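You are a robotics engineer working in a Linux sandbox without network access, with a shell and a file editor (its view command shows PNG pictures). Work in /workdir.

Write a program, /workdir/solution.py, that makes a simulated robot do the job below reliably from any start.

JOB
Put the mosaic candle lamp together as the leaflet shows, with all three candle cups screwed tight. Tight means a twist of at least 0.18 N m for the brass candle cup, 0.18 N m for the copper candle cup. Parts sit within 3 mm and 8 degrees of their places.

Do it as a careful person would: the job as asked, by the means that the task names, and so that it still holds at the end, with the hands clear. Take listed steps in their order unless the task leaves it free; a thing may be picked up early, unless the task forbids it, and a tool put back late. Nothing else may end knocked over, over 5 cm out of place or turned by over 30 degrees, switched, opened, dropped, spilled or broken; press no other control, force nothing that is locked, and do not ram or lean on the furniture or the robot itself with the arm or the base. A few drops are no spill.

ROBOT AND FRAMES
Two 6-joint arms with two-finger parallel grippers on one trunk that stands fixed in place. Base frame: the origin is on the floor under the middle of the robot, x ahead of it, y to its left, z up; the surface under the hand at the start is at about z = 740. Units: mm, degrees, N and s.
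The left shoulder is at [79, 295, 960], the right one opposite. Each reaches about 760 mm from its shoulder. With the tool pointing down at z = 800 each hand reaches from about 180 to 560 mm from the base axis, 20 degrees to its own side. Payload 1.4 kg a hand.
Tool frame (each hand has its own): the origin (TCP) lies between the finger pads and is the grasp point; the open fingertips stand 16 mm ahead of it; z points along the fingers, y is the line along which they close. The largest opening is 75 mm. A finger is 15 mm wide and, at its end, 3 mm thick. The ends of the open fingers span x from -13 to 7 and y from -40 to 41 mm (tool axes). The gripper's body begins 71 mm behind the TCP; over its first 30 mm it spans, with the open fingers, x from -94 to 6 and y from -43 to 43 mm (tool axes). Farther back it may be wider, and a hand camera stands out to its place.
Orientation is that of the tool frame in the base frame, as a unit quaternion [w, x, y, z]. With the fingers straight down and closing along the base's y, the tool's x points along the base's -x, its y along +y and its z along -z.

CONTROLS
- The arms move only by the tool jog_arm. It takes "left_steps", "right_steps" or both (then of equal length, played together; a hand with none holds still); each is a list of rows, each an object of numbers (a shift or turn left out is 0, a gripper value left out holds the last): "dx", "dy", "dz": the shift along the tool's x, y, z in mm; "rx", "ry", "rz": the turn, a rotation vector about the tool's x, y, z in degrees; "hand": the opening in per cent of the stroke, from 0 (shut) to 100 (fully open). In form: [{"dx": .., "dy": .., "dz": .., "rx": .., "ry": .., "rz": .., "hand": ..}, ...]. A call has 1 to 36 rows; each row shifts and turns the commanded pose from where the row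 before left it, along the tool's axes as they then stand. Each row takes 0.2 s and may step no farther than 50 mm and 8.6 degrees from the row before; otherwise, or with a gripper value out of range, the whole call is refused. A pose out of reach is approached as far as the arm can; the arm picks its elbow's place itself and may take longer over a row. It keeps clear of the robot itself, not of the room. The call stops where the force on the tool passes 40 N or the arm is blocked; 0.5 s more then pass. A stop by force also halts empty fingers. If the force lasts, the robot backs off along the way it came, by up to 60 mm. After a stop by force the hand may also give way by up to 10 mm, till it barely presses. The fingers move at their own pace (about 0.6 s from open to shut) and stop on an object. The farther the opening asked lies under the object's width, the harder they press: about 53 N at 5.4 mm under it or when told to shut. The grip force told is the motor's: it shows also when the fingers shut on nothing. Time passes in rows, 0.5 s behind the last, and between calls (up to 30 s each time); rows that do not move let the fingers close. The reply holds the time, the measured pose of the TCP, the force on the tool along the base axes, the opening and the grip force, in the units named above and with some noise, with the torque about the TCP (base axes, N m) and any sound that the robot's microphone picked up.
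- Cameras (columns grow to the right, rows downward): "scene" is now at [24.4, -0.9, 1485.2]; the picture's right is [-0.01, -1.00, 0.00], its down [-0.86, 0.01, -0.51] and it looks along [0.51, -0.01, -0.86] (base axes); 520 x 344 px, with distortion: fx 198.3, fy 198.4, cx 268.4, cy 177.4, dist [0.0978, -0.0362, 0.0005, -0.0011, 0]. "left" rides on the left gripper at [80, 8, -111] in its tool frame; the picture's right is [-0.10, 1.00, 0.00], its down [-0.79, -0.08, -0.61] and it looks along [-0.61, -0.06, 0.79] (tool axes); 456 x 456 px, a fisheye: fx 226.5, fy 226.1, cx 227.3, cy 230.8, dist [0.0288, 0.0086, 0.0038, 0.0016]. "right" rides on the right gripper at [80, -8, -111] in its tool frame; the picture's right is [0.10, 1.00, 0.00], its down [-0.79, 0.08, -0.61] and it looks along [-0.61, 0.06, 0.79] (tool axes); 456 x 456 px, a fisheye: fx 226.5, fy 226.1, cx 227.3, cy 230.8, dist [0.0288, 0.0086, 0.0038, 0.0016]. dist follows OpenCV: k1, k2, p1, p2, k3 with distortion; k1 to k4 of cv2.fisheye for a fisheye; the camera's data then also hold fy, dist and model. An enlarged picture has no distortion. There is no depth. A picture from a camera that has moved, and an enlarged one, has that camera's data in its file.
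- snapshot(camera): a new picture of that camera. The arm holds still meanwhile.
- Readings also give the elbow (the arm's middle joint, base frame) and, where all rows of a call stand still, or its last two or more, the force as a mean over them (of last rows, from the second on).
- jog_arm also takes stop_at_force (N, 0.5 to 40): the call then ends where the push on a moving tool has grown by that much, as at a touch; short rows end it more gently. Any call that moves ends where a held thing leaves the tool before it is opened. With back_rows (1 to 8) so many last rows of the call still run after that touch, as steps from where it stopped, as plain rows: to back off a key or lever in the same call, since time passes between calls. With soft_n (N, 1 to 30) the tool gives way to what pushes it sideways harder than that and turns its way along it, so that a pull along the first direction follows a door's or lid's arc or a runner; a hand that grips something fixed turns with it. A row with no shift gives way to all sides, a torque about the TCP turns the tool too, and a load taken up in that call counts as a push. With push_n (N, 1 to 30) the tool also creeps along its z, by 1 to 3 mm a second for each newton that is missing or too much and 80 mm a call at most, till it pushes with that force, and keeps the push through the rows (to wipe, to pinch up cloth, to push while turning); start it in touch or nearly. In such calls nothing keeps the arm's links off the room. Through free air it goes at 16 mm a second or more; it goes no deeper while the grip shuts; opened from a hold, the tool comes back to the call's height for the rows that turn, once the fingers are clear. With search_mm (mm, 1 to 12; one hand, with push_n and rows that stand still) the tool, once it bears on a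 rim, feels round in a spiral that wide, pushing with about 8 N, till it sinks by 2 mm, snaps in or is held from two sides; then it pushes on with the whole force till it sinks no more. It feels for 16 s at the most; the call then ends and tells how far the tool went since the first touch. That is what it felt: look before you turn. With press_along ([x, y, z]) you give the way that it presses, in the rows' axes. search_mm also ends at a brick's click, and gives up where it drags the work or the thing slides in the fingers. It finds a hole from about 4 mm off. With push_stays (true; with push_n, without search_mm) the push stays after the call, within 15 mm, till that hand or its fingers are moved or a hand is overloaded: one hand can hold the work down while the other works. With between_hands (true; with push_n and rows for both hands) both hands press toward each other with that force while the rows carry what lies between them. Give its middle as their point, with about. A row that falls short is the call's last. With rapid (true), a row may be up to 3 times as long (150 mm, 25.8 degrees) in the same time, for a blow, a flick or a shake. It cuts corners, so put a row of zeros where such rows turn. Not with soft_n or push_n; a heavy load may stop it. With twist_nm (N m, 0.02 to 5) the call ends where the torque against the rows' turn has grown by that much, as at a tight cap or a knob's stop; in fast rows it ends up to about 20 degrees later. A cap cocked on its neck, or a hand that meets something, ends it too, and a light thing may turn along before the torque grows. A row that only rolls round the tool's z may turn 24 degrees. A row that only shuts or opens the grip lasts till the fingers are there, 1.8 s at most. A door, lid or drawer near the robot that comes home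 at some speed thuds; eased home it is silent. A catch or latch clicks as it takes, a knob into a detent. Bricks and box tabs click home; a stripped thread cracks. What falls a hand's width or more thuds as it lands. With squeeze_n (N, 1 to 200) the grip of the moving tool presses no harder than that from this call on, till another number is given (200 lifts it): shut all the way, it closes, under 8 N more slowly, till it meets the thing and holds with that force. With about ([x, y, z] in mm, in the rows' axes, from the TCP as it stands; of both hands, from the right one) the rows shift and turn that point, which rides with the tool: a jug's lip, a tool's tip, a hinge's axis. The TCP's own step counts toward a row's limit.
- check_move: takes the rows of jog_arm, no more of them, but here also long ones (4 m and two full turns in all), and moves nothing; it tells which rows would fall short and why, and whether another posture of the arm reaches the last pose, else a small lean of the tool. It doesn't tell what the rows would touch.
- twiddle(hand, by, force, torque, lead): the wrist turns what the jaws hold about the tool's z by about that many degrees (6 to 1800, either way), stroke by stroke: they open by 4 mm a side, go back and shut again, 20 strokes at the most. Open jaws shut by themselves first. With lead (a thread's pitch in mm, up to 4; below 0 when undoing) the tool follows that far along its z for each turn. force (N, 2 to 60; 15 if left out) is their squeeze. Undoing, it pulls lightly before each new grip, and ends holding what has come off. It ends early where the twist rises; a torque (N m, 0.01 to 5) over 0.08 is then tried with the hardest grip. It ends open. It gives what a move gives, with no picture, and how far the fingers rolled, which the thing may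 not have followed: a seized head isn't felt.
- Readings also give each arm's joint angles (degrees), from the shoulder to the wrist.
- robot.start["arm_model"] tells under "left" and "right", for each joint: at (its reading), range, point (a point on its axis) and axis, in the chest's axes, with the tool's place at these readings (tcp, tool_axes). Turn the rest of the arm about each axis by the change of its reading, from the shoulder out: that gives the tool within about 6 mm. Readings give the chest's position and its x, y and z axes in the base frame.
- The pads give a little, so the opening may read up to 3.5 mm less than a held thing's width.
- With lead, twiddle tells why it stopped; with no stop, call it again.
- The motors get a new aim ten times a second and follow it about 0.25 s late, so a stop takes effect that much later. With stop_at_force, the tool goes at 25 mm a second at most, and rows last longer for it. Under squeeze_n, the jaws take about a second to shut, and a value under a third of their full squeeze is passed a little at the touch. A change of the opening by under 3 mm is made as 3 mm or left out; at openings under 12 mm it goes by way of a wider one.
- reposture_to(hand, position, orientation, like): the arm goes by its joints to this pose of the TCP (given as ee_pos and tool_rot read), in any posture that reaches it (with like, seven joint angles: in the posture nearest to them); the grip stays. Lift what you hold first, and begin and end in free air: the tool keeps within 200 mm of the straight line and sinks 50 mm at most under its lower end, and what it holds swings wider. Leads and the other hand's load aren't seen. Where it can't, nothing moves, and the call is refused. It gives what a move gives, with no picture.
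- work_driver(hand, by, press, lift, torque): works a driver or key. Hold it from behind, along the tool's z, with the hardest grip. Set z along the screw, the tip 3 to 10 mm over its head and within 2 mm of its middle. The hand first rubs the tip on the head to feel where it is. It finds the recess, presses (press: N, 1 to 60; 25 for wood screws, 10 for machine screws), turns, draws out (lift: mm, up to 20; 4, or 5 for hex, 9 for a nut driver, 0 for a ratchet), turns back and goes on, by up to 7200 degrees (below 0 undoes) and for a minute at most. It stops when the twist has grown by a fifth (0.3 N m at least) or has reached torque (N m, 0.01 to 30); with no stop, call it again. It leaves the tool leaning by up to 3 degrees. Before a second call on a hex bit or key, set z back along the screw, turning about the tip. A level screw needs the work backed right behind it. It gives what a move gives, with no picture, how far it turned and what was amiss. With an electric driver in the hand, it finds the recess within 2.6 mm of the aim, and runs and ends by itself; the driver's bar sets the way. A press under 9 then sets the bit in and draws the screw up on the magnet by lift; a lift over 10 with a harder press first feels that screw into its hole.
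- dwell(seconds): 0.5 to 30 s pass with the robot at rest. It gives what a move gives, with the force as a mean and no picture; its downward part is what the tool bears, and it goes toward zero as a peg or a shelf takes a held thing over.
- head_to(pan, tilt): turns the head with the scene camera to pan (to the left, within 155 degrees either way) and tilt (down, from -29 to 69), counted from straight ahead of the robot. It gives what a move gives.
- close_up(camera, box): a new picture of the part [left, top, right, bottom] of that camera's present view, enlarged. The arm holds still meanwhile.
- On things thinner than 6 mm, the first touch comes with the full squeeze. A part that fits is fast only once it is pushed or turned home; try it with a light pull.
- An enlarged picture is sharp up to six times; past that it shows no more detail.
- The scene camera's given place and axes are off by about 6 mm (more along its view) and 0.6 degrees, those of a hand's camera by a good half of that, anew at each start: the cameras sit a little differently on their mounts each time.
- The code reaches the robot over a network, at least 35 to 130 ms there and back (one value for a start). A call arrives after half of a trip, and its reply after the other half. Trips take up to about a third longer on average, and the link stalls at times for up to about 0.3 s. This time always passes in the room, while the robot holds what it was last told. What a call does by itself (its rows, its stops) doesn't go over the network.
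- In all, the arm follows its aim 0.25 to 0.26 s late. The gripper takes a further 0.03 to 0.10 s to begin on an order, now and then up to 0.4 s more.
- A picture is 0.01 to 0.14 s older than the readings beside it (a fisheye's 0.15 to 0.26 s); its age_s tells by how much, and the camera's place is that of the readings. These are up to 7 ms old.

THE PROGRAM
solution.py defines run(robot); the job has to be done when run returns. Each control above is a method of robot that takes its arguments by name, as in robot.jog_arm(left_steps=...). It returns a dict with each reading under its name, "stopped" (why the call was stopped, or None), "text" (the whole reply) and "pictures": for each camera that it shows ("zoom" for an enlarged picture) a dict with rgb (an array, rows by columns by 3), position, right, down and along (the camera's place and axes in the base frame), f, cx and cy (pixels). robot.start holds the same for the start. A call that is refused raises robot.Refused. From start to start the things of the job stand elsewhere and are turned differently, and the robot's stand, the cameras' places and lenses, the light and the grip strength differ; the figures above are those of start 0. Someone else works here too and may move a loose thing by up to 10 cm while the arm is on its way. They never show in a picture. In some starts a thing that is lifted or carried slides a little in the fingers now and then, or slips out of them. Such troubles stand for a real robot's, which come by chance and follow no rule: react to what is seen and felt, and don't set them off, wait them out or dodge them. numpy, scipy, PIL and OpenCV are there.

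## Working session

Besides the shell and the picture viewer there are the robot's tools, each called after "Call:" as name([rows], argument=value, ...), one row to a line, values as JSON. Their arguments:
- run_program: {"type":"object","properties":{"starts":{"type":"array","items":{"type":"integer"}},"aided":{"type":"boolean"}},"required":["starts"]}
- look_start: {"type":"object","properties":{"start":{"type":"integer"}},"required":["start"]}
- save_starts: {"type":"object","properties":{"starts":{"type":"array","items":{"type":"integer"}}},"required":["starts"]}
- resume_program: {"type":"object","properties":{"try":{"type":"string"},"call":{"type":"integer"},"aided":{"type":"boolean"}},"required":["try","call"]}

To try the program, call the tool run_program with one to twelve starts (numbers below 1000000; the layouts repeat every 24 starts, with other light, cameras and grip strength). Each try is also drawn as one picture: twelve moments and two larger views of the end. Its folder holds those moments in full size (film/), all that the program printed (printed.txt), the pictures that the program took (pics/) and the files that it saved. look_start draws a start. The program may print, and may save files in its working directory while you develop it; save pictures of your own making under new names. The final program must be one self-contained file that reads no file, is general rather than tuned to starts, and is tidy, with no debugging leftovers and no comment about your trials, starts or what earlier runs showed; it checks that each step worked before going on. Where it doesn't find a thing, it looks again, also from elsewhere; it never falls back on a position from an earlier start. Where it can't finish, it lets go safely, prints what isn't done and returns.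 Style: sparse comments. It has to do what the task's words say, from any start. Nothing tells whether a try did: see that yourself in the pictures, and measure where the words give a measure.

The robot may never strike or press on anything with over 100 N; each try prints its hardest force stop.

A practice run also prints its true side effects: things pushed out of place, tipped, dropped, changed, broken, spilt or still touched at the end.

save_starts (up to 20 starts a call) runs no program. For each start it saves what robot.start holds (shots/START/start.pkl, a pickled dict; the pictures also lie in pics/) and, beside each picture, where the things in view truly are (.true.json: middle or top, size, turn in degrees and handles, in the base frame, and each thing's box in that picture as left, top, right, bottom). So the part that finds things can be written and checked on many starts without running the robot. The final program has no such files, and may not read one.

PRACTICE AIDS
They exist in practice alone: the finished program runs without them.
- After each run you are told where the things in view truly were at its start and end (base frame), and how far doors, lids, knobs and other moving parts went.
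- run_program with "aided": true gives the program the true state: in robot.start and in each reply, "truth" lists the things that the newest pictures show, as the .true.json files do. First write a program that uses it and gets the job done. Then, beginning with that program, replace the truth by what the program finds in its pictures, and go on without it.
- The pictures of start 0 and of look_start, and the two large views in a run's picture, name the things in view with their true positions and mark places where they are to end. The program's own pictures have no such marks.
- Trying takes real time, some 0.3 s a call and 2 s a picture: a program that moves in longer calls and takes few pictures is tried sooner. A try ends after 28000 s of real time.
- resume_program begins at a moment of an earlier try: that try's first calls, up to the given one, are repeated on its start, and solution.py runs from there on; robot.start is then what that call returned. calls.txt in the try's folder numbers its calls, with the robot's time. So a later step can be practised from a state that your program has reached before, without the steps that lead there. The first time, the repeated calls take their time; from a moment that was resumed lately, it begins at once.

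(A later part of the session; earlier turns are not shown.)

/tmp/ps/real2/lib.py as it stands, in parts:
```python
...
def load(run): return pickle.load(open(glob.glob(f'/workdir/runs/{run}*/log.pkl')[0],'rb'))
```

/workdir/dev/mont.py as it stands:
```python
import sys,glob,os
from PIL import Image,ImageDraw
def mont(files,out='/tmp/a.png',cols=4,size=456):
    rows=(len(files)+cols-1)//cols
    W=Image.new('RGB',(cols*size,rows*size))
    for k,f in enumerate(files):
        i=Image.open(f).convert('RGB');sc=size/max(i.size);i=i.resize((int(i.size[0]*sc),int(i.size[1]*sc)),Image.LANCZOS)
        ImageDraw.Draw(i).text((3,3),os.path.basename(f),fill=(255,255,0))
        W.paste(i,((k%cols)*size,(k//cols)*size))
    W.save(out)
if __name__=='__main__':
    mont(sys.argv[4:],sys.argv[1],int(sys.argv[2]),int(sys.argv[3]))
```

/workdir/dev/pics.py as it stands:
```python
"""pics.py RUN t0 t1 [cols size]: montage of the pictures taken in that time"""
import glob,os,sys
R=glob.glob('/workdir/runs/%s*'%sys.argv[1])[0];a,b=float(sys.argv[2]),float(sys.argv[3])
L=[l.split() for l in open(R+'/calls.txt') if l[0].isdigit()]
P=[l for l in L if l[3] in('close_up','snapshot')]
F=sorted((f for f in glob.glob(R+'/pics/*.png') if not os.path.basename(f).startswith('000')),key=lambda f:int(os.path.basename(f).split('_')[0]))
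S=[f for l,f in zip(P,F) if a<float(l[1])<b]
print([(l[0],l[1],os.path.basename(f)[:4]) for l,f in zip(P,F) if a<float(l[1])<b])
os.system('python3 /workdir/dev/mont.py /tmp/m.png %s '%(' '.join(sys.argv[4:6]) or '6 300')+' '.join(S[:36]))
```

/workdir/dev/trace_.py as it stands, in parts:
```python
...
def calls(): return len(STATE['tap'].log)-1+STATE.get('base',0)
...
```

Call:
run_program(starts=[1092,1093,1094,1095,1096,1097,1098,1099,1100,1101,1102,1103])

```text
start 1092: the program ran to its end; ended at 1973 s after 1376 calls; force stops 0; side effects: none; picture: runs/051_start1092/film.png
truly, at the start (base frame, mm): lamp foot middle [468.0, -16.0, 826.0], turned -172.0 degrees; brass bell middle [313.0, -78.0, 753.0], turned 78.0 degrees; painted ball middle [465.0, 241.0, 762.0], turned 11.0 degrees; arm bar middle [657.0, 146.0, 752.0], turned -93.0 degrees; brass column middle [604.0, 39.0, 762.0], turned 170.0 degrees; drip pan middle [478.0, 153.0, 746.0], turned 142.0 degrees; short candle middle [422.0, -235.0, 761.0], turned 27.0 degrees; blue mosaic shade middle [564.0, -469.0, 780.0], turned 95.0 degrees; drip pan middle [337.0, 185.0, 746.0], turned 119.0 degrees; short candle middle [627.0, -117.0, 761.0], turned 40.0 degrees; blue mosaic shade middle [718.0, -166.0, 780.0], turned 100.0 degrees; drip pan middle [440.0, 393.0, 746.0], turned -97.0 degrees; short candle middle [296.0, -231.0, 761.0], turned 1.0 degrees; red mosaic shade middle [713.0, -326.0, 780.0], turned 91.0 degrees; brass candle cup middle [570.0, -195.0, 754.0], turned 16.0 degrees; brass candle cup middle [488.0, -154.0, 754.0], turned 175.0 degrees
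truly, at the end (base frame, mm): lamp foot middle [292.0, 0.0, 826.0], turned 178.0 degrees; brass bell middle [291.0, 0.0, 785.0], turned 15.0 degrees; painted ball middle [291.0, -1.0, 820.0], turned -20.0 degrees; arm bar middle [292.0, -1.0, 854.0], turned -92.0 degrees; brass column middle [292.0, 0.0, 876.0], turned -171.0 degrees; drip pan middle [289.0, -96.0, 860.0], turned 152.0 degrees; short candle middle [288.0, -96.0, 895.0], turned 36.0 degrees; blue mosaic shade middle [290.0, -95.0, 898.0], turned 172.0 degrees; drip pan middle [292.0, -1.0, 905.0], turned 70.0 degrees; short candle middle [296.0, 94.0, 895.0], turned 117.0 degrees; blue mosaic shade middle [297.0, 95.0, 898.0], turned 97.0 degrees; drip pan middle [296.0, 95.0, 860.0], turned -148.0 degrees; short candle middle [292.0, -1.0, 940.0], turned -41.0 degrees; red mosaic shade middle [293.0, -1.0, 943.0], turned 89.0 degrees; brass candle cup middle [296.0, 94.0, 875.0], turned -120.0 degrees
Trying again: the brass foot is not where it was.
The brass cup is tight at 0.45 N m.
The brass cup is tight at 0.41 N m.
The copper cup is tight at 0.42 N m.
The lamp is put together and its three cups are tight.

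start 1093: the program ran to its end; ended at 2053 s after 1485 calls; force stops 0; side effects: none; picture: runs/051_start1093/film.png
truly, at the start (base frame, mm): lamp foot middle [348.0, 58.0, 826.0], turned 21.0 degrees; brass bell middle [637.0, 71.0, 753.0], turned -96.0 degrees; painted ball middle [481.0, 258.0, 762.0], turned -154.0 degrees; arm bar middle [577.0, 235.0, 752.0], turned -91.0 degrees; brass column middle [382.0, 188.0, 762.0], turned 35.0 degrees; drip pan middle [558.0, 465.0, 746.0], turned -15.0 degrees; short candle middle [527.0, -183.0, 761.0], turned 17.0 degrees; blue mosaic shade middle [746.0, 110.0, 780.0], turned -9.0 degrees; drip pan middle [346.0, 336.0, 746.0], turned -77.0 degrees; short candle middle [562.0, -224.0, 761.0], turned 154.0 degrees; blue mosaic shade middle [626.0, -123.0, 780.0], turned 131.0 degrees; drip pan middle [550.0, -24.0, 746.0], turned -63.0 degrees; short candle middle [628.0, -2.0, 761.0], turned -47.0 degrees; red mosaic shade middle [392.0, -373.0, 780.0], turned -126.0 degrees; brass candle cup middle [514.0, -278.0, 754.0], turned -140.0 degrees; brass candle cup middle [289.0, -102.0, 754.0], turned -100.0 degrees
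truly, at the end (base frame, mm): lamp foot middle [280.0, 28.0, 826.0], turned -37.0 degrees; brass bell middle [280.0, 27.0, 785.0], turned -176.0 degrees; painted ball middle [279.0, 28.0, 820.0], turned 177.0 degrees; arm bar middle [280.0, 28.0, 854.0], turned 52.0 degrees; brass column middle [280.0, 28.0, 876.0], turned -23.0 degrees; drip pan middle [338.0, 104.0, 860.0], turned -131.0 degrees; short candle middle [279.0, 28.0, 940.0], turned 50.0 degrees; blue mosaic shade middle [338.0, 103.0, 898.0], turned -58.0 degrees; drip pan middle [280.0, 28.0, 905.0], turned -155.0 degrees; short candle middle [222.0, -48.0, 895.0], turned -103.0 degrees; blue mosaic shade middle [223.0, -47.0, 898.0], turned -137.0 degrees; drip pan middle [222.0, -48.0, 860.0], turned -96.0 degrees; short candle middle [338.0, 103.0, 895.0], turned -86.0 degrees; red mosaic shade middle [281.0, 29.0, 943.0], turned 17.0 degrees; brass candle cup middle [338.0, 103.0, 875.0], turned -95.0 degrees; copper candle cup middle [280.0, 28.0, 920.0], turned -71.0 degrees
Trying again: the brass foot is not where it was.
Trying again: the brass cup lies otherwise than it seemed.
The brass cup is tight at 0.42 N m.
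The brass cup is tight at 0.42 N m.
The copper cup is tight at 0.40 N m.
The lamp is put together and its three cups are tight.

start 1094: the program ran to its end; ended at 1891 s after 1343 calls; force stops 0; side effects: none; picture: runs/051_start1094/film.png
truly, at the start (base frame, mm): lamp foot middle [477.0, -85.0, 826.0], turned -77.0 degrees; brass bell middle [299.0, 82.0, 753.0], turned -116.0 degrees; painted ball middle [554.0, 325.0, 762.0], turned -111.0 degrees; arm bar middle [638.0, 89.0, 752.0], turned -102.0 degrees; brass column middle [445.0, 57.0, 762.0], turned -75.0 degrees; drip pan middle [423.0, 328.0, 746.0], turned -110.0 degrees; short candle middle [718.0, -264.0, 761.0], turned -104.0 degrees; blue mosaic shade middle [434.0, -474.0, 780.0], turned -16.0 degrees; drip pan middle [291.0, 217.0, 746.0], turned -100.0 degrees; short candle middle [413.0, -310.0, 761.0], turned -37.0 degrees; blue mosaic shade middle [641.0, -170.0, 780.0], turned -161.0 degrees; drip pan middle [504.0, 166.0, 746.0], turned 70.0 degrees; short candle middle [467.0, -199.0, 761.0], turned -55.0 degrees; red mosaic shade middle [648.0, -314.0, 780.0], turned -61.0 degrees; brass candle cup middle [534.0, 68.0, 754.0], turned 119.0 degrees; brass candle cup middle [344.0, -385.0, 754.0], turned 146.0 degrees
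truly, at the end (base frame, mm): lamp foot middle [270.0, -32.0, 826.0], turned -62.0 degrees; brass bell middle [270.0, -33.0, 785.0], turned -112.0 degrees; painted ball middle [269.0, -32.0, 820.0], turned 33.0 degrees; arm bar middle [271.0, -32.0, 854.0], turned -63.0 degrees; brass column middle [271.0, -32.0, 876.0], turned -29.0 degrees; drip pan middle [228.0, 53.0, 860.0], turned -131.0 degrees; short candle middle [271.0, -32.0, 940.0], turned -33.0 degrees; blue mosaic shade middle [315.0, -116.0, 898.0], turned 37.0 degrees; drip pan middle [314.0, -116.0, 860.0], turned -20.0 degrees; short candle middle [314.0, -117.0, 895.0], turned -41.0 degrees; blue mosaic shade middle [229.0, 54.0, 898.0], turned -52.0 degrees; drip pan middle [270.0, -32.0, 905.0], turned -19.0 degrees; short candle middle [228.0, 53.0, 895.0], turned -47.0 degrees; red mosaic shade middle [272.0, -31.0, 943.0], turned 4.0 degrees; brass candle cup middle [228.0, 53.0, 875.0], turned -131.0 degrees; brass candle cup middle [314.0, -117.0, 875.0], turned -156.0 degrees
Trying again: the brass pan has slipped.
The brass pan has fallen out of the hand.
Trying again: the brass pan is not where it was.
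Trying again: the brass pan has slipped.
The brass pan has fallen out of the hand.
The brass cup is tight at 0.44 N m.
The brass cup is tight at 0.48 N m.
The copper cup is tight at 0.43 N m.
The lamp is put together and its three cups are tight.

start 1095: the program ran to its end; ended at 1979 s after 1368 calls; force stops 0; side effects: none; picture: runs/051_start1095/film.png
truly, at the start (base frame, mm): lamp foot middle [550.0, -70.0, 826.0], turned -90.0 degrees; brass bell middle [452.0, 87.0, 753.0], turned 113.0 degrees; painted ball middle [416.0, 181.0, 762.0], turned -80.0 degrees; arm bar middle [531.0, 184.0, 752.0], turned -93.0 degrees; brass column middle [529.0, -175.0, 762.0], turned 98.0 degrees; drip pan middle [314.0, 260.0, 746.0], turned 3.0 degrees; short candle middle [460.0, -435.0, 761.0], turned -9.0 degrees; blue mosaic shade middle [627.0, -251.0, 780.0], turned -179.0 degrees; drip pan middle [694.0, -70.0, 746.0], turned -52.0 degrees; short candle middle [387.0, -17.0, 761.0], turned -144.0 degrees; blue mosaic shade middle [708.0, -164.0, 780.0], turned 11.0 degrees; drip pan middle [574.0, 374.0, 746.0], turned -157.0 degrees; short candle middle [431.0, -122.0, 761.0], turned 138.0 degrees; red mosaic shade middle [621.0, -444.0, 780.0], turned -139.0 degrees; brass candle cup middle [375.0, -193.0, 754.0], turned -173.0 degrees; brass candle cup middle [558.0, -291.0, 754.0], turned 42.0 degrees
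truly, at the end (base frame, mm): lamp foot middle [288.0, 27.0, 826.0], turned -76.0 degrees; brass bell middle [288.0, 27.0, 785.0], turned -57.0 degrees; painted ball middle [288.0, 27.0, 820.0], turned 79.0 degrees; arm bar middle [289.0, 27.0, 854.0], turned 102.0 degrees; brass column middle [289.0, 28.0, 876.0], turned 129.0 degrees; drip pan middle [288.0, 27.0, 905.0], turned 19.0 degrees; short candle middle [309.0, -65.0, 895.0], turned 43.0 degrees; blue mosaic shade middle [310.0, -65.0, 898.0], turned -166.0 degrees; drip pan middle [309.0, -65.0, 860.0], turned -24.0 degrees; short candle middle [268.0, 120.0, 895.0], turned -140.0 degrees; blue mosaic shade middle [269.0, 120.0, 898.0], turned 13.0 degrees; drip pan middle [268.0, 120.0, 860.0], turned 88.0 degrees; short candle middle [288.0, 27.0, 940.0], turned -57.0 degrees; red mosaic shade middle [289.0, 28.0, 943.0], turned -68.0 degrees
Trying again: the brass cup lies otherwise than it seemed.
Trying again: the brass cup sits badly in the hand.
The brass cup is tight at 0.48 N m.
The brass cup is tight at 0.39 N m.
Trying again: something has been moved.
Trying again: something has been moved.
The copper cup is tight at 0.47 N m.
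The lamp is put together and its three cups are tight.

start 1096: the program ran to its end; ended at 901 s after 720 calls; force stops 0; side effects: none; picture: runs/051_start1096/film.png
truly, at the start (base frame, mm): lamp foot middle [366.0, -59.0, 826.0], turned -74.0 degrees; brass bell middle [508.0, 230.0, 753.0], turned 59.0 degrees; painted ball middle [410.0, 190.0, 762.0], turned -134.0 degrees; arm bar middle [633.0, 307.0, 752.0], turned -98.0 degrees; brass column middle [615.0, 99.0, 762.0], turned 62.0 degrees; drip pan middle [388.0, 296.0, 746.0], turned -156.0 degrees; short candle middle [638.0, -132.0, 761.0], turned -172.0 degrees; blue mosaic shade middle [491.0, -444.0, 780.0], turned -112.0 degrees; drip pan middle [435.0, 103.0, 746.0], turned 170.0 degrees; short candle middle [472.0, -179.0, 761.0], turned 41.0 degrees; blue mosaic shade middle [667.0, -291.0, 780.0], turned -164.0 degrees; drip pan middle [531.0, 354.0, 746.0], turned -99.0 degrees; short candle middle [288.0, -207.0, 761.0], turned -8.0 degrees; red mosaic shade middle [439.0, -264.0, 780.0], turned 93.0 degrees; brass candle cup middle [724.0, -99.0, 754.0], turned 76.0 degrees; brass candle cup middle [556.0, -317.0, 754.0], turned 107.0 degrees
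truly, at the end (base frame, mm): lamp foot middle [285.0, 0.0, 826.0], turned -89.0 degrees; brass bell middle [284.0, 0.0, 785.0], turned 30.0 degrees; painted ball middle [285.0, 0.0, 820.0], turned -162.0 degrees; arm bar middle [285.0, 1.0, 854.0], turned -89.0 degrees; brass column middle [285.0, 1.0, 876.0], turned -12.0 degrees; drip pan middle [285.0, 1.0, 905.0], turned 176.0 degrees; short candle middle [421.0, -361.0, 761.0], turned -173.0 degrees; blue mosaic shade middle [491.0, -444.0, 780.0], turned -112.0 degrees; drip pan middle [287.0, -94.0, 860.0], turned 161.0 degrees; short candle middle [472.0, -179.0, 761.0], turned 41.0 degrees; blue mosaic shade middle [380.0, -155.0, 780.0], turned -114.0 degrees; drip pan middle [283.0, 95.0, 860.0], turned -138.0 degrees; short candle middle [288.0, -207.0, 761.0], turned -8.0 degrees; red mosaic shade middle [439.0, -264.0, 780.0], turned 93.0 degrees; brass candle cup middle [796.0, -87.0, 754.0], turned 71.0 degrees; brass candle cup middle [556.0, -317.0, 754.0], turned 107.0 degrees
Trying again: the brass cup lies otherwise than it seemed.
Trying again: the brass cup has slipped.
Trying again: the brass cup has been pushed aside.
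Trying again: the brass cup has been pushed aside.
Trying again: the brass cup has been pushed aside.
Trying again: no way to slide the brass cup.
Trying again: no way to slide the brass cup.
Trying again: no way to slide the brass cup.
Trying again: no way to slide the brass cup.
Trying again: no way to slide the brass cup.
Trying again: no way to slide the brass cup.
Trying again: no way to slide the brass cup.
Trying again: no way to slide the brass cup.
Trying again: no way to slide the brass cup.
Trying again: no way to slide the brass cup.
Stopped: no way to slide the brass cup. Not done: brass cup, brass cup, copper cup, white candle, white candle, white candle, blue shade, blue shade, red shade

start 1097: the program ran to its end; ended at 2035 s after 1418 calls; force stops 0; side effects: none; picture: runs/051_start1097/film.png
truly, at the start (base frame, mm): lamp foot middle [500.0, -74.0, 826.0], turned -93.0 degrees; brass bell middle [375.0, 22.0, 753.0], turned -63.0 degrees; painted ball middle [500.0, 92.0, 762.0], turned -41.0 degrees; arm bar middle [633.0, 172.0, 752.0], turned -100.0 degrees; brass column middle [610.0, -38.0, 762.0], turned -20.0 degrees; drip pan middle [245.0, 184.0, 746.0], turned -18.0 degrees; short candle middle [512.0, -530.0, 761.0], turned -173.0 degrees; blue mosaic shade middle [724.0, -63.0, 780.0], turned -125.0 degrees; drip pan middle [395.0, 188.0, 746.0], turned 33.0 degrees; short candle middle [447.0, -239.0, 761.0], turned -25.0 degrees; blue mosaic shade middle [568.0, -278.0, 780.0], turned -10.0 degrees; drip pan middle [545.0, 353.0, 746.0], turned -14.0 degrees; short candle middle [609.0, -178.0, 761.0], turned 159.0 degrees; red mosaic shade middle [517.0, -418.0, 780.0], turned -62.0 degrees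; brass candle cup middle [330.0, -201.0, 754.0], turned -20.0 degrees; brass candle cup middle [360.0, -134.0, 754.0], turned -150.0 degrees
truly, at the end (base frame, mm): lamp foot middle [290.0, 1.0, 826.0], turned -79.0 degrees; brass bell middle [289.0, 1.0, 785.0], turned -162.0 degrees; painted ball middle [290.0, 0.0, 820.0], turned 149.0 degrees; arm bar middle [291.0, 1.0, 854.0], turned -79.0 degrees; brass column middle [291.0, 1.0, 876.0], turned 113.0 degrees; drip pan middle [309.0, -92.0, 860.0], turned -145.0 degrees; short candle middle [308.0, -92.0, 895.0], turned -132.0 degrees; blue mosaic shade middle [274.0, 95.0, 898.0], turned -143.0 degrees; drip pan middle [290.0, 1.0, 905.0], turned 84.0 degrees; short candle middle [290.0, 1.0, 940.0], turned -53.0 degrees; blue mosaic shade middle [310.0, -92.0, 898.0], turned 10.0 degrees; drip pan middle [273.0, 94.0, 860.0], turned -64.0 degrees; short candle middle [273.0, 94.0, 895.0], turned 163.0 degrees; red mosaic shade middle [291.0, 1.0, 943.0], turned 80.0 degrees; brass candle cup middle [273.0, 94.0, 875.0], turned 20.0 degrees; brass candle cup middle [308.0, -92.0, 875.0], turned 157.0 degrees
Trying again: the brass cup lies otherwise than it seemed.
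The brass cup is tight at 0.50 N m.
The brass cup is tight at 0.48 N m.
The copper cup is tight at 0.39 N m.
The lamp is put together and its three cups are tight.

start 1098: the program ran to its end; ended at 1985 s after 1381 calls; force stops 0; side effects: none; picture: runs/051_start1098/film.png
truly, at the start (base frame, mm): lamp foot middle [382.0, -8.0, 826.0], turned -101.0 degrees; brass bell middle [529.0, -83.0, 753.0], turned -80.0 degrees; painted ball middle [405.0, 461.0, 762.0], turned -101.0 degrees; arm bar middle [542.0, 297.0, 752.0], turned -109.0 degrees; brass column middle [547.0, 55.0, 762.0], turned -174.0 degrees; drip pan middle [274.0, 342.0, 746.0], turned -91.0 degrees; short candle middle [416.0, 107.0, 761.0], turned -147.0 degrees; blue mosaic shade middle [616.0, -90.0, 780.0], turned -58.0 degrees; drip pan middle [326.0, 225.0, 746.0], turned 169.0 degrees; short candle middle [485.0, 130.0, 761.0], turned 17.0 degrees; blue mosaic shade middle [464.0, -419.0, 780.0], turned 26.0 degrees; drip pan middle [678.0, 100.0, 746.0], turned -174.0 degrees; short candle middle [518.0, -229.0, 761.0], turned -88.0 degrees; red mosaic shade middle [700.0, -194.0, 780.0], turned 55.0 degrees; brass candle cup middle [264.0, -279.0, 754.0], turned -136.0 degrees; brass candle cup middle [393.0, -193.0, 754.0], turned 135.0 degrees
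truly, at the end (base frame, mm): lamp foot middle [292.0, 2.0, 826.0], turned -87.0 degrees; brass bell middle [292.0, 3.0, 785.0], turned 100.0 degrees; painted ball middle [291.0, 3.0, 820.0], turned 9.0 degrees; arm bar middle [292.0, 3.0, 854.0], turned -88.0 degrees; brass column middle [292.0, 3.0, 876.0], turned 128.0 degrees; drip pan middle [288.0, 97.0, 860.0], turned 149.0 degrees; short candle middle [291.0, 2.0, 940.0], turned -106.0 degrees; blue mosaic shade middle [288.0, 98.0, 898.0], turned 4.0 degrees; drip pan middle [292.0, 3.0, 905.0], turned -169.0 degrees; short candle middle [288.0, 97.0, 895.0], turned -90.0 degrees; blue mosaic shade middle [296.0, -91.0, 898.0], turned 128.0 degrees; drip pan middle [296.0, -92.0, 860.0], turned -163.0 degrees; short candle middle [296.0, -92.0, 895.0], turned -85.0 degrees; red mosaic shade middle [292.0, 3.0, 943.0], turned 126.0 degrees; brass candle cup middle [288.0, 98.0, 875.0], turned 139.0 degrees; copper candle cup middle [292.0, 2.0, 920.0], turned -1.0 degrees
Trying again: the painted ball has slipped.
The painted ball has fallen out of the hand.
Trying again: the brass cup has slipped.
The brass cup has fallen out of the hand.
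Trying again: the brass cup lies otherwise than it seemed.
The brass cup is tight at 0.45 N m.
The brass cup is tight at 0.46 N m.
The copper cup is tight at 0.42 N m.
The lamp is put together and its three cups are tight.

start 1099: the program ran to its end; ended at 1953 s after 1375 calls; force stops 0; side effects: none; picture: runs/051_start1099/film.png
truly, at the start (base frame, mm): lamp foot middle [660.0, -174.0, 826.0], turned 3.0 degrees; brass bell middle [552.0, 353.0, 753.0], turned 41.0 degrees; painted ball middle [480.0, 219.0, 762.0], turned -69.0 degrees; arm bar middle [660.0, 199.0, 752.0], turned -84.0 degrees; brass column middle [402.0, 25.0, 762.0], turned 3.0 degrees; drip pan middle [440.0, 114.0, 746.0], turned 167.0 degrees; short candle middle [380.0, -48.0, 761.0], turned 65.0 degrees; blue mosaic shade middle [310.0, -19.0, 780.0], turned -165.0 degrees; drip pan middle [544.0, 15.0, 746.0], turned -108.0 degrees; short candle middle [423.0, -44.0, 761.0], turned -39.0 degrees; blue mosaic shade middle [520.0, -102.0, 780.0], turned -66.0 degrees; drip pan middle [392.0, 316.0, 746.0], turned 61.0 degrees; short candle middle [611.0, -323.0, 761.0], turned -93.0 degrees; red mosaic shade middle [445.0, -312.0, 780.0], turned -162.0 degrees; brass candle cup middle [405.0, -238.0, 754.0], turned 160.0 degrees; brass candle cup middle [539.0, -319.0, 754.0], turned -158.0 degrees
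truly, at the end (base frame, mm): lamp foot middle [332.0, -69.0, 826.0], turned 28.0 degrees; brass bell middle [332.0, -70.0, 785.0], turned -10.0 degrees; painted ball middle [332.0, -70.0, 820.0], turned -102.0 degrees; arm bar middle [332.0, -69.0, 854.0], turned 117.0 degrees; brass column middle [332.0, -69.0, 876.0], turned -30.0 degrees; drip pan middle [332.0, -69.0, 905.0], turned 175.0 degrees; short candle middle [375.0, -154.0, 895.0], turned -157.0 degrees; blue mosaic shade middle [376.0, -154.0, 898.0], turned 38.0 degrees; drip pan middle [375.0, -154.0, 860.0], turned -129.0 degrees; short candle middle [289.0, 15.0, 895.0], turned -161.0 degrees; blue mosaic shade middle [289.0, 17.0, 898.0], turned -8.0 degrees; drip pan middle [289.0, 16.0, 860.0], turned -52.0 degrees; short candle middle [331.0, -70.0, 940.0], turned -53.0 degrees; red mosaic shade middle [333.0, -68.0, 943.0], turned -84.0 degrees; brass candle cup middle [375.0, -154.0, 875.0], turned 79.0 degrees; copper candle cup middle [332.0, -69.0, 920.0], turned 86.0 degrees
Trying again: the brass cup has slipped.
The brass cup has fallen out of the hand.
The brass cup is tight at 0.44 N m.
The brass cup is tight at 0.42 N m.
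The copper cup is tight at 0.48 N m.
The lamp is put together and its three cups are tight.

start 1100: the program ran to its end; ended at 1830 s after 1351 calls; force stops 0; side effects: none; picture: runs/051_start1100/film.png
truly, at the start (base frame, mm): lamp foot middle [733.0, -63.0, 826.0], turned -25.0 degrees; brass bell middle [507.0, 45.0, 753.0], turned 39.0 degrees; painted ball middle [415.0, 74.0, 762.0], turned 93.0 degrees; arm bar middle [471.0, 244.0, 752.0], turned 106.0 degrees; brass column middle [565.0, 332.0, 762.0], turned -87.0 degrees; drip pan middle [233.0, 188.0, 746.0], turned -59.0 degrees; short candle middle [325.0, -17.0, 761.0], turned 22.0 degrees; blue mosaic shade middle [538.0, -112.0, 780.0], turned 2.0 degrees; drip pan middle [397.0, 444.0, 746.0], turned 63.0 degrees; short candle middle [368.0, -252.0, 761.0], turned 118.0 degrees; blue mosaic shade middle [467.0, -226.0, 780.0], turned 65.0 degrees; drip pan middle [563.0, 457.0, 746.0], turned 60.0 degrees; short candle middle [605.0, 2.0, 761.0], turned 71.0 degrees; red mosaic shade middle [308.0, -179.0, 780.0], turned 130.0 degrees; brass candle cup middle [597.0, -217.0, 754.0], turned 50.0 degrees; brass candle cup middle [370.0, 17.0, 754.0], turned -3.0 degrees
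truly, at the end (base frame, mm): lamp foot middle [306.0, 25.0, 826.0], turned -27.0 degrees; brass bell middle [307.0, 25.0, 785.0], turned -93.0 degrees; painted ball middle [306.0, 25.0, 820.0], turned 64.0 degrees; arm bar middle [306.0, 25.0, 854.0], turned -118.0 degrees; brass column middle [306.0, 25.0, 876.0], turned -146.0 degrees; drip pan middle [261.0, -59.0, 860.0], turned -80.0 degrees; short candle middle [307.0, 25.0, 940.0], turned 36.0 degrees; blue mosaic shade middle [261.0, -58.0, 898.0], turned 162.0 degrees; drip pan middle [306.0, 26.0, 905.0], turned 61.0 degrees; short candle middle [351.0, 109.0, 895.0], turned -180.0 degrees; blue mosaic shade middle [352.0, 108.0, 898.0], turned 77.0 degrees; drip pan middle [351.0, 109.0, 860.0], turned -9.0 degrees; short candle middle [262.0, -59.0, 895.0], turned 152.0 degrees; red mosaic shade middle [306.0, 27.0, 943.0], turned 76.0 degrees; brass candle cup middle [351.0, 109.0, 875.0], turned -98.0 degrees; brass candle cup middle [262.0, -59.0, 875.0], turned 132.0 degrees
The brass cup is tight at 0.51 N m.
The brass cup is tight at 0.51 N m.
Trying again: something is in the way of the copper cup.
The copper cup is tight at 0.41 N m.
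The lamp is put together and its three cups are tight.

start 1101: the program ran to its end; ended at 2030 s after 1427 calls; force stops 0; side effects: none; picture: runs/051_start1101/film.png
truly, at the start (base frame, mm): lamp foot middle [634.0, 32.0, 826.0], turned 122.0 degrees; brass bell middle [436.0, 169.0, 753.0], turned 15.0 degrees; painted ball middle [415.0, 437.0, 762.0], turned 42.0 degrees; arm bar middle [635.0, 283.0, 752.0], turned -99.0 degrees; brass column middle [347.0, 6.0, 762.0], turned -9.0 degrees; drip pan middle [257.0, 240.0, 746.0], turned 145.0 degrees; short candle middle [498.0, 8.0, 761.0], turned -167.0 degrees; blue mosaic shade middle [343.0, -136.0, 780.0], turned 110.0 degrees; drip pan middle [448.0, 291.0, 746.0], turned -168.0 degrees; short candle middle [500.0, 148.0, 761.0], turned 23.0 degrees; blue mosaic shade middle [510.0, -156.0, 780.0], turned -146.0 degrees; drip pan middle [304.0, 347.0, 746.0], turned -55.0 degrees; short candle middle [431.0, 26.0, 761.0], turned -143.0 degrees; red mosaic shade middle [598.0, -290.0, 780.0], turned 168.0 degrees; brass candle cup middle [427.0, -123.0, 754.0], turned -46.0 degrees; brass candle cup middle [378.0, -384.0, 754.0], turned 53.0 degrees
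truly, at the end (base frame, mm): lamp foot middle [290.0, 56.0, 826.0], turned 166.0 degrees; brass bell middle [290.0, 55.0, 785.0], turned -156.0 degrees; painted ball middle [290.0, 55.0, 820.0], turned -8.0 degrees; arm bar middle [290.0, 55.0, 854.0], turned -103.0 degrees; brass column middle [290.0, 56.0, 876.0], turned 171.0 degrees; drip pan middle [268.0, -37.0, 860.0], turned -7.0 degrees; short candle middle [269.0, -37.0, 895.0], turned 179.0 degrees; blue mosaic shade middle [313.0, 147.0, 898.0], turned 126.0 degrees; drip pan middle [290.0, 55.0, 905.0], turned -139.0 degrees; short candle middle [290.0, 56.0, 940.0], turned 42.0 degrees; blue mosaic shade middle [269.0, -35.0, 898.0], turned -129.0 degrees; drip pan middle [312.0, 148.0, 860.0], turned -98.0 degrees; short candle middle [312.0, 147.0, 895.0], turned -178.0 degrees; red mosaic shade middle [291.0, 56.0, 943.0], turned -162.0 degrees; brass candle cup middle [268.0, -37.0, 875.0], turned 148.0 degrees
The brass cup is tight at 0.47 N m.
The brass cup is tight at 0.40 N m.
Trying again: the copper cup lies otherwise than it seemed.
The copper cup is tight at 0.39 N m.
The lamp is put together and its three cups are tight.

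start 1102: the program ran to its end; ended at 1867 s after 1349 calls; force stops 1, the hardest at 40 N; side effects: none; picture: runs/051_start1102/film.png
truly, at the start (base frame, mm): lamp foot middle [332.0, 139.0, 826.0], turned -75.0 degrees; brass bell middle [363.0, -115.0, 753.0], turned 0.0 degrees; painted ball middle [438.0, 302.0, 762.0], turned -85.0 degrees; arm bar middle [655.0, 280.0, 752.0], turned -95.0 degrees; brass column middle [577.0, -20.0, 762.0], turned -100.0 degrees; drip pan middle [560.0, 259.0, 746.0], turned 93.0 degrees; short candle middle [506.0, -44.0, 761.0], turned -113.0 degrees; blue mosaic shade middle [479.0, -444.0, 780.0], turned -43.0 degrees; drip pan middle [320.0, 320.0, 746.0], turned 136.0 degrees; short candle middle [504.0, 42.0, 761.0], turned -47.0 degrees; blue mosaic shade middle [659.0, -188.0, 780.0], turned 28.0 degrees; drip pan middle [477.0, 414.0, 746.0], turned -131.0 degrees; short candle middle [365.0, -37.0, 761.0], turned -6.0 degrees; red mosaic shade middle [483.0, -304.0, 780.0], turned -27.0 degrees; brass candle cup middle [463.0, -217.0, 754.0], turned -96.0 degrees; brass candle cup middle [578.0, -224.0, 754.0], turned -145.0 degrees
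truly, at the end (base frame, mm): lamp foot middle [271.0, 29.0, 826.0], turned -89.0 degrees; brass bell middle [271.0, 29.0, 785.0], turned 17.0 degrees; painted ball middle [270.0, 29.0, 820.0], turned 71.0 degrees; arm bar middle [271.0, 29.0, 854.0], turned -89.0 degrees; brass column middle [271.0, 29.0, 876.0], turned -30.0 degrees; drip pan middle [272.0, -66.0, 860.0], turned 14.0 degrees; short candle middle [272.0, -66.0, 895.0], turned -62.0 degrees; blue mosaic shade middle [273.0, -65.0, 898.0], turned 98.0 degrees; drip pan middle [271.0, 29.0, 905.0], turned 26.0 degrees; short candle middle [269.0, 124.0, 895.0], turned -75.0 degrees; blue mosaic shade middle [270.0, 124.0, 898.0], turned 29.0 degrees; drip pan middle [270.0, 123.0, 860.0], turned 173.0 degrees; short candle middle [271.0, 29.0, 940.0], turned 16.0 degrees; red mosaic shade middle [271.0, 30.0, 943.0], turned -55.0 degrees; brass candle cup middle [272.0, -66.0, 875.0], turned 139.0 degrees; copper candle cup middle [271.0, 29.0, 920.0], turned 154.0 degrees
Trying again: the left hand was stopped (stopped in row 6 (left hand): the force on the tool passed its limit at 40 N (the readings are from after the stop); the commanded pose is now the measured one).
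Trying again: the brass cup lies otherwise than it seemed.
The brass cup is tight at 0.43 N m.
The brass cup is tight at 0.47 N m.
The copper cup is tight at 0.43 N m.
The lamp is put together and its three cups are tight.

start 1103: the program ran to its end; ended at 2038 s after 1440 calls; force stops 0; side effects: none; picture: runs/051_start1103/film.png
truly, at the start (base frame, mm): lamp foot middle [487.0, -252.0, 826.0], turned -130.0 degrees; brass bell middle [278.0, -206.0, 753.0], turned -159.0 degrees; painted ball middle [384.0, -119.0, 762.0], turned 148.0 degrees; arm bar middle [677.0, 10.0, 752.0], turned -43.0 degrees; brass column middle [642.0, -333.0, 762.0], turned 131.0 degrees; drip pan middle [724.0, 81.0, 746.0], turned -77.0 degrees; short candle middle [436.0, -708.0, 761.0], turned 21.0 degrees; blue mosaic shade middle [498.0, -488.0, 780.0], turned -29.0 degrees; drip pan middle [603.0, -170.0, 746.0], turned -120.0 degrees; short candle middle [189.0, -209.0, 761.0], turned 93.0 degrees; blue mosaic shade middle [334.0, -533.0, 780.0], turned 77.0 degrees; drip pan middle [451.0, 36.0, 746.0], turned -13.0 degrees; short candle middle [354.0, -447.0, 761.0], turned -168.0 degrees; red mosaic shade middle [331.0, -374.0, 780.0], turned 76.0 degrees; brass candle cup middle [174.0, -469.0, 754.0], turned 147.0 degrees; brass candle cup middle [247.0, -287.0, 754.0], turned -88.0 degrees
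truly, at the end (base frame, mm): lamp foot middle [326.0, -28.0, 826.0], turned -178.0 degrees; brass bell middle [327.0, -27.0, 785.0], turned 178.0 degrees; painted ball middle [326.0, -27.0, 820.0], turned -33.0 degrees; arm bar middle [326.0, -28.0, 854.0], turned 93.0 degrees; brass column middle [326.0, -27.0, 876.0], turned -146.0 degrees; drip pan middle [321.0, 67.0, 860.0], turned 108.0 degrees; short candle middle [331.0, -122.0, 895.0], turned 125.0 degrees; blue mosaic shade middle [321.0, 68.0, 898.0], turned 55.0 degrees; drip pan middle [330.0, -122.0, 860.0], turned -77.0 degrees; short candle middle [321.0, 67.0, 895.0], turned 93.0 degrees; blue mosaic shade middle [331.0, -122.0, 898.0], turned 121.0 degrees; drip pan middle [325.0, -27.0, 905.0], turned 49.0 degrees; short candle middle [326.0, -28.0, 940.0], turned -104.0 degrees; red mosaic shade middle [326.0, -26.0, 943.0], turned 59.0 degrees; brass candle cup middle [331.0, -122.0, 875.0], turned -106.0 degrees; copper candle cup middle [326.0, -28.0, 920.0], turned -165.0 degrees
The brass cup is tight at 0.48 N m.
Trying again: there is less room round the brass cup than it seemed.
The brass cup is tight at 0.45 N m.
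The copper cup is tight at 0.40 N m.
The lamp is put together and its three cups are tight.
```

```bash
cd /workdir; cmp solution.py sol_v051.py && echo same; cat > dev/seq.py <<'EOF'
"""seq.py RUN t0 t1: wide pictures with their camera places"""
import glob,os,json,sys
R=glob.glob('/workdir/runs/%s*'%sys.argv[1])[0]
L=[l.split() for l in open(R+'/calls.txt') if l[0].isdigit()]
P=[l for l in L if l[3] in('close_up','snapshot')]
F=sorted((f for f in glob.glob(R+'/pics/*.png') if not os.path.basename(f).startswith('000')),key=lambda f:int(os.path.basename(f).split('_')[0]))
for l,f in zip(P,F):
    if float(sys.argv[2])<float(l[1])<float(sys.argv[3]) and ('zoom' not in f or len(sys.argv)>4): print(l[0],l[1],os.path.basename(f),json.load(open(f[:-3]+'json'))['position'])
EOF
python3 dev/seq.py 051_start1096 560 901; grep -E "TAKE|PUSH|TROUBLE|seat|lies" runs/045_start1048/notes.txt | sed -n '/TAKE 577/,/TAKE 753/p' | cut -c1-140; echo; grep -E "TAKE|PUSH|TROUBLE|seat|lies" runs/050_start1048/notes.txt | sed -n '/TAKE 672/,/TAKE 769/p' | cut -c1-140
```

```text
same
514 625.8 560_right.png [575.8, -113.6, 860.8]
532 647.9 579_right.png [310.1, -294.0, 884.8]
562 691.2 610_scene.png [25.9, -0.1, 1486.9]
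571 703.9 619_right.png [503.7, -178.0, 915.3]
583 719.2 631_right.png [290.3, -411.4, 916.9]
603 745.2 652_right.png [621.8, 42.5, 890.0]
624 778.0 674_scene.png [25.9, -0.1, 1486.9]
632 786.8 682_right.png [590.4, -28.9, 886.7]
653 818.0 703_scene.png [25.9, -0.1, 1486.9]
662 828.8 712_right.png [535.9, -336.5, 911.7]
674 844.2 724_right.png [325.5, -286.2, 903.0]
691 867.2 742_right.png [677.5, -84.0, 921.4]
714 900.5 765_scene.png [25.9, -0.1, 1486.9]
TAKE 577 brass cup [723. -95. 754.] right -3/53 > 33/53 [390. 266. 753.] w 34.0 cost 33
  lies False brass cup lean 88 (array([ 4.6, -0.1,  0.8]), 76.0, 88)
TROUBLE 580 the brass cup lies otherwise than it seemed
TAKE 581 brass cup [719. -98. 753.] right -1/53 > 2/53 [ 380. -403.  753.] w 34.0 cost 35
  lies True brass cup lean 88 (array([ 4.6, -0.1,  0.8]), 76.0, 88)
  seat True gap 33.5 mid [-4.84 -1.95 11.69] lean 87.4
  seat True gap 33.5 mid [-4.75 -1.5  11.87] lean 88.4
  seat True gap 33.5 mid [-4.78 -1.65 11.47] lean 88.3
TAKE 616 brass cup [ 377. -416.  754.] right -94/-33 > 110/55 [380. 180. 740.] w 27 cost 19
  lies True brass cup lean 88 (array([13.7, -3.1,  0.4]), 11.0, 85)
  seat True gap 26.3 mid [ 5.63 -0.57  9.22] lean 85.8
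  seat True gap 25.9 mid [ 4.9  -0.26  9.63] lean 0.8
  seat True gap 25.9 mid [ 4.86 -0.85  9.8 ] lean 0.6
TAKE 653 brass cup [380. 183. 757.] left 69/0 > 51/0 [288.  95. 858.] w 28 cost 11
  seat True gap 26.1 mid [-0.11  0.13  9.36] lean 0.2
  seat True gap 26.1 mid [0.07 0.26 9.55] lean 0.7
  seat True gap 26.1 mid [0.23 0.22 9.8 ] lean 0.1
TAKE 753 brass cup [ 549. -317.  754.] right 105/-37 > 88/-37 [ 261. -363.  753.] w 27 cost 27

TAKE 672 brass cup [723. -96. 754.] right -3/53 > 16/53 [ 386. -436.  753.] w 34.0 cost 34
  lies False brass cup lean 88 (array([5.3, 0.9, 2.3]), 76.0, 88)
TROUBLE 675 the brass cup lies otherwise than it seemed
TAKE 676 brass cup [719. -99. 752.] right -2/53 > -57/53 [ 395. -412.  753.] w 34.0 cost 34
  lies True brass cup lean 88 (array([5.3, 0.9, 2.3]), 76.0, 88)
  seat True gap 33.8 mid [-3.18 -1.1   2.01] lean 90.9
TROUBLE 696 the brass cup sits badly in the hand
  seat True gap 33.8 mid [-3.35 -0.93  2.79] lean 90.8
TAKE 734 brass cup [723. -95. 754.] right 10/53 > -57/53 [ 395. -412.  753.] w 34.0 cost 36
  lies False brass cup lean 84 (array([4.9, 0.1, 2.2]), 164.0, 85)
TROUBLE 737 the brass cup lies otherwise than it seemed
PUSH 738 brass cup [719. -96. 752.] right 73/25 [[678.0, -72.0, 758.0], [678.0, -72.0, 758.0], [724.0, -111.0, 758.0]] cost 42
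TROUBLE 757 the brass cup has been pushed aside
TAKE 769 white candle [ 636. -131.  764.] right 40/42 > 20/42 [ 400. -360.  740.] w 18 cost 15
```

```bash
cd /workdir; python3 dev/pics.py 051_start1096 660 790 7 280 | cut -c1-900; grep -E "fit" runs/050_start1048/notes.txt | awk '$2>"0672" && $2<"0726"' | grep -v lies_as | cut -c1-130 | head -20
```

```text
[('562', '691.2', '610_'), ('563', '691.3', '611_'), ('564', '691.4', '612_'), ('565', '691.4', '613_'), ('566', '691.5', '614_'), ('567', '691.6', '615_'), ('568', '691.6', '616_'), ('570', '703.8', '618_'), ('571', '703.9', '619_'), ('573', '705.7', '621_'), ('575', '707.0', '623_'), ('581', '715.4', '629_'), ('583', '719.2', '631_'), ('584', '719.4', '632_'), ('588', '723.2', '636_'), ('601', '738.6', '650_'), ('603', '745.2', '652_'), ('605', '747.0', '654_'), ('624', '778.0', '674_'), ('625', '778.0', '675_'), ('626', '778.1', '676_'), ('627', '778.1', '677_'), ('628', '778.2', '678_'), ('629', '778.3', '679_'), ('630', '778.4', '680_'), ('632', '786.8', '682_'), ('634', '788.6', '684_')]
  fit 0672_128_inspect brass pan m0.86 n 388 s7 [-0.75  0.28  1.24 -0.08 -0.01 -0.  ]
  fit 0672_129_<genexpr> brass pan m0.93 n 256 s4 [-0.56 -0.36  0.72 -0.48 -0.25 -0.01]
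  fit 0672_130_<genexpr> brass pan m0.93 n 255 s4 [ 0.15 -0.62 -0.45 -0.37 -0.21  0.  ]
  fit 0672_131_<genexpr> brass pan m0.94 n 256 s4 [ 0.11 -0.6  -5.36 -0.33 -0.16  0.  ]
  fit 0672_132_<genexpr> brass pan m0.32 n 290 s4 [-1.25  1.75  1.67  2.74 -0.13 -0.07]
  fit 0672_133_<genexpr> brass pan m0.32 n 290 s4 [-2.02  1.97 -1.37  0.37 -0.9   0.01]
  fit 0675_134_best brass cup m0.48 n 178 s8 [-4.73 -0.74 -1.01  0.43 -0.05  3.37]
  fit 0675_135_best brass cup m0.81 n 214 s8 [-3.9  -3.09 -1.85  0.23 -0.06 -4.  ]
  fit 0678_136_best brass cup m0.80 n 194 s8 [-0.89  3.94 -0.24 -0.04  0.01  0.4 ]
  fit 0678_137_best brass cup m0.46 n 162 s8 [-0.66  3.73 -0.07 -0.35  0.08  0.73]
  fit 0679_138_<genexpr> brass cup m0.80 n 168 s12 [-0.7   3.95 -0.37  0.07  0.01  0.56]
  fit 0679_139_<genexpr> brass cup m0.80 n 168 s12 [-0.7   3.95 -0.37  0.07  0.01  0.56]
  fit 0679_140_<genexpr> brass cup m0.80 n 168 s12 [-0.7   3.95 -0.37  0.07  0.01  0.56]
  fit 0679_141_<genexpr> brass cup m0.80 n 168 s12 [-0.7   3.95 -0.37  0.07  0.01  0.56]
  fit 0679_142_<genexpr> brass cup m0.80 n 168 s12 [-0.7   3.95 -0.37  0.07  0.01  0.56]
  fit 0683_143_<genexpr> brass cup m0.84 n 377 s7 [-1.1   0.19  0.79  0.06 -0.09 -0.33]
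  fit 0683_144_<genexpr> brass cup m0.84 n 377 s7 [-1.1   0.19  0.79  0.06 -0.09 -0.33]
  fit 0683_145_<genexpr> brass cup m0.84 n 377 s7 [-1.1   0.19  0.79  0.06 -0.09 -0.33]
  fit 0683_146_<genexpr> brass cup m0.84 n 377 s7 [-1.1   0.19  0.79  0.06 -0.09 -0.33]
  fit 0683_147_<genexpr> brass cup m0.84 n 377 s7 [-1.1   0.19  0.79  0.06 -0.09 -0.33]
```

View /tmp/m.png

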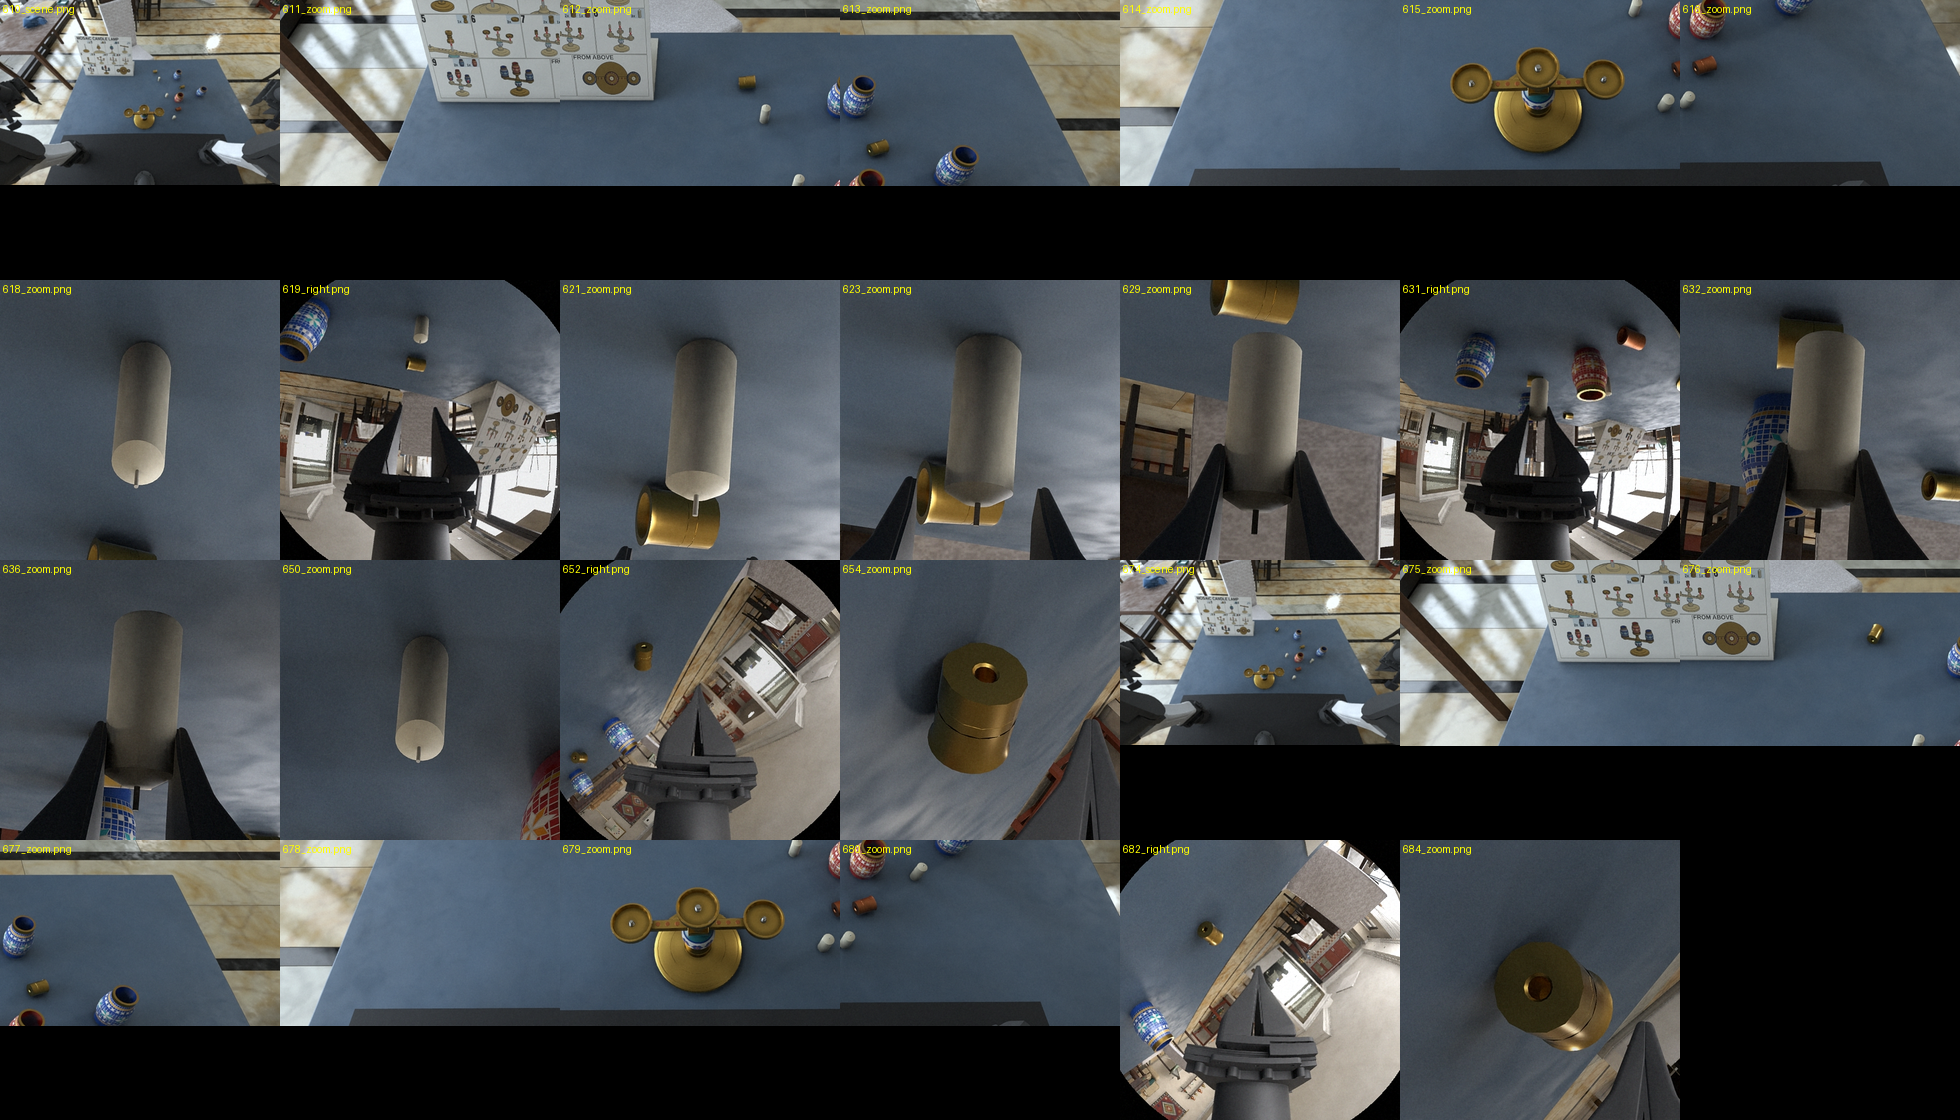

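```bash
cd /workdir; python3 dev/pics.py 051_start1096 615 665 5 380 | cut -c1-900; sed -n '525,562p' runs/051_start1096/calls.txt | tr '\n' ';'
```

```text
[('509', '616.0', '555_'), ('512', '625.4', '558_'), ('513', '625.5', '559_'), ('514', '625.8', '560_'), ('517', '628.6', '563_'), ('519', '630.2', '565_'), ('529', '642.1', '576_'), ('530', '642.3', '577_'), ('532', '647.9', '579_'), ('533', '648.1', '580_'), ('534', '648.3', '581_'), ('536', '650.7', '583_'), ('537', '650.9', '584_')]
525 636.7 s jog_arm;526 637.9 s jog_arm;527 639.5 s jog_arm;528 642.0 s jog_arm;529 642.1 s close_up;530 642.3 s close_up;531 647.8 s jog_arm;532 647.9 s snapshot;533 648.1 s close_up;534 648.3 s close_up;535 650.6 s jog_arm;536 650.7 s close_up;537 650.9 s close_up;538 656.7 s jog_arm;539 658.3 s jog_arm;540 659.5 s jog_arm;541 660.6 s jog_arm;542 661.8 s jog_arm;543 662.9 s jog_arm;544 664.1 s jog_arm;545 665.3 s jog_arm;546 666.5 s jog_arm;547 667.6 s jog_arm;548 668.8 s jog_arm;549 670.0 s jog_arm;550 671.1 s jog_arm;551 672.3 s jog_arm;552 673.5 s jog_arm;553 674.6 s jog_arm;554 675.8 s jog_arm;555 677.1 s jog_arm;556 678.3 s jog_arm;557 679.7 s jog_arm;558 682.4 s jog_arm;559 689.1 s jog_arm;560 690.1 s head_to;561 691.2 s dwell;562 691.2 s snapshot;
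```

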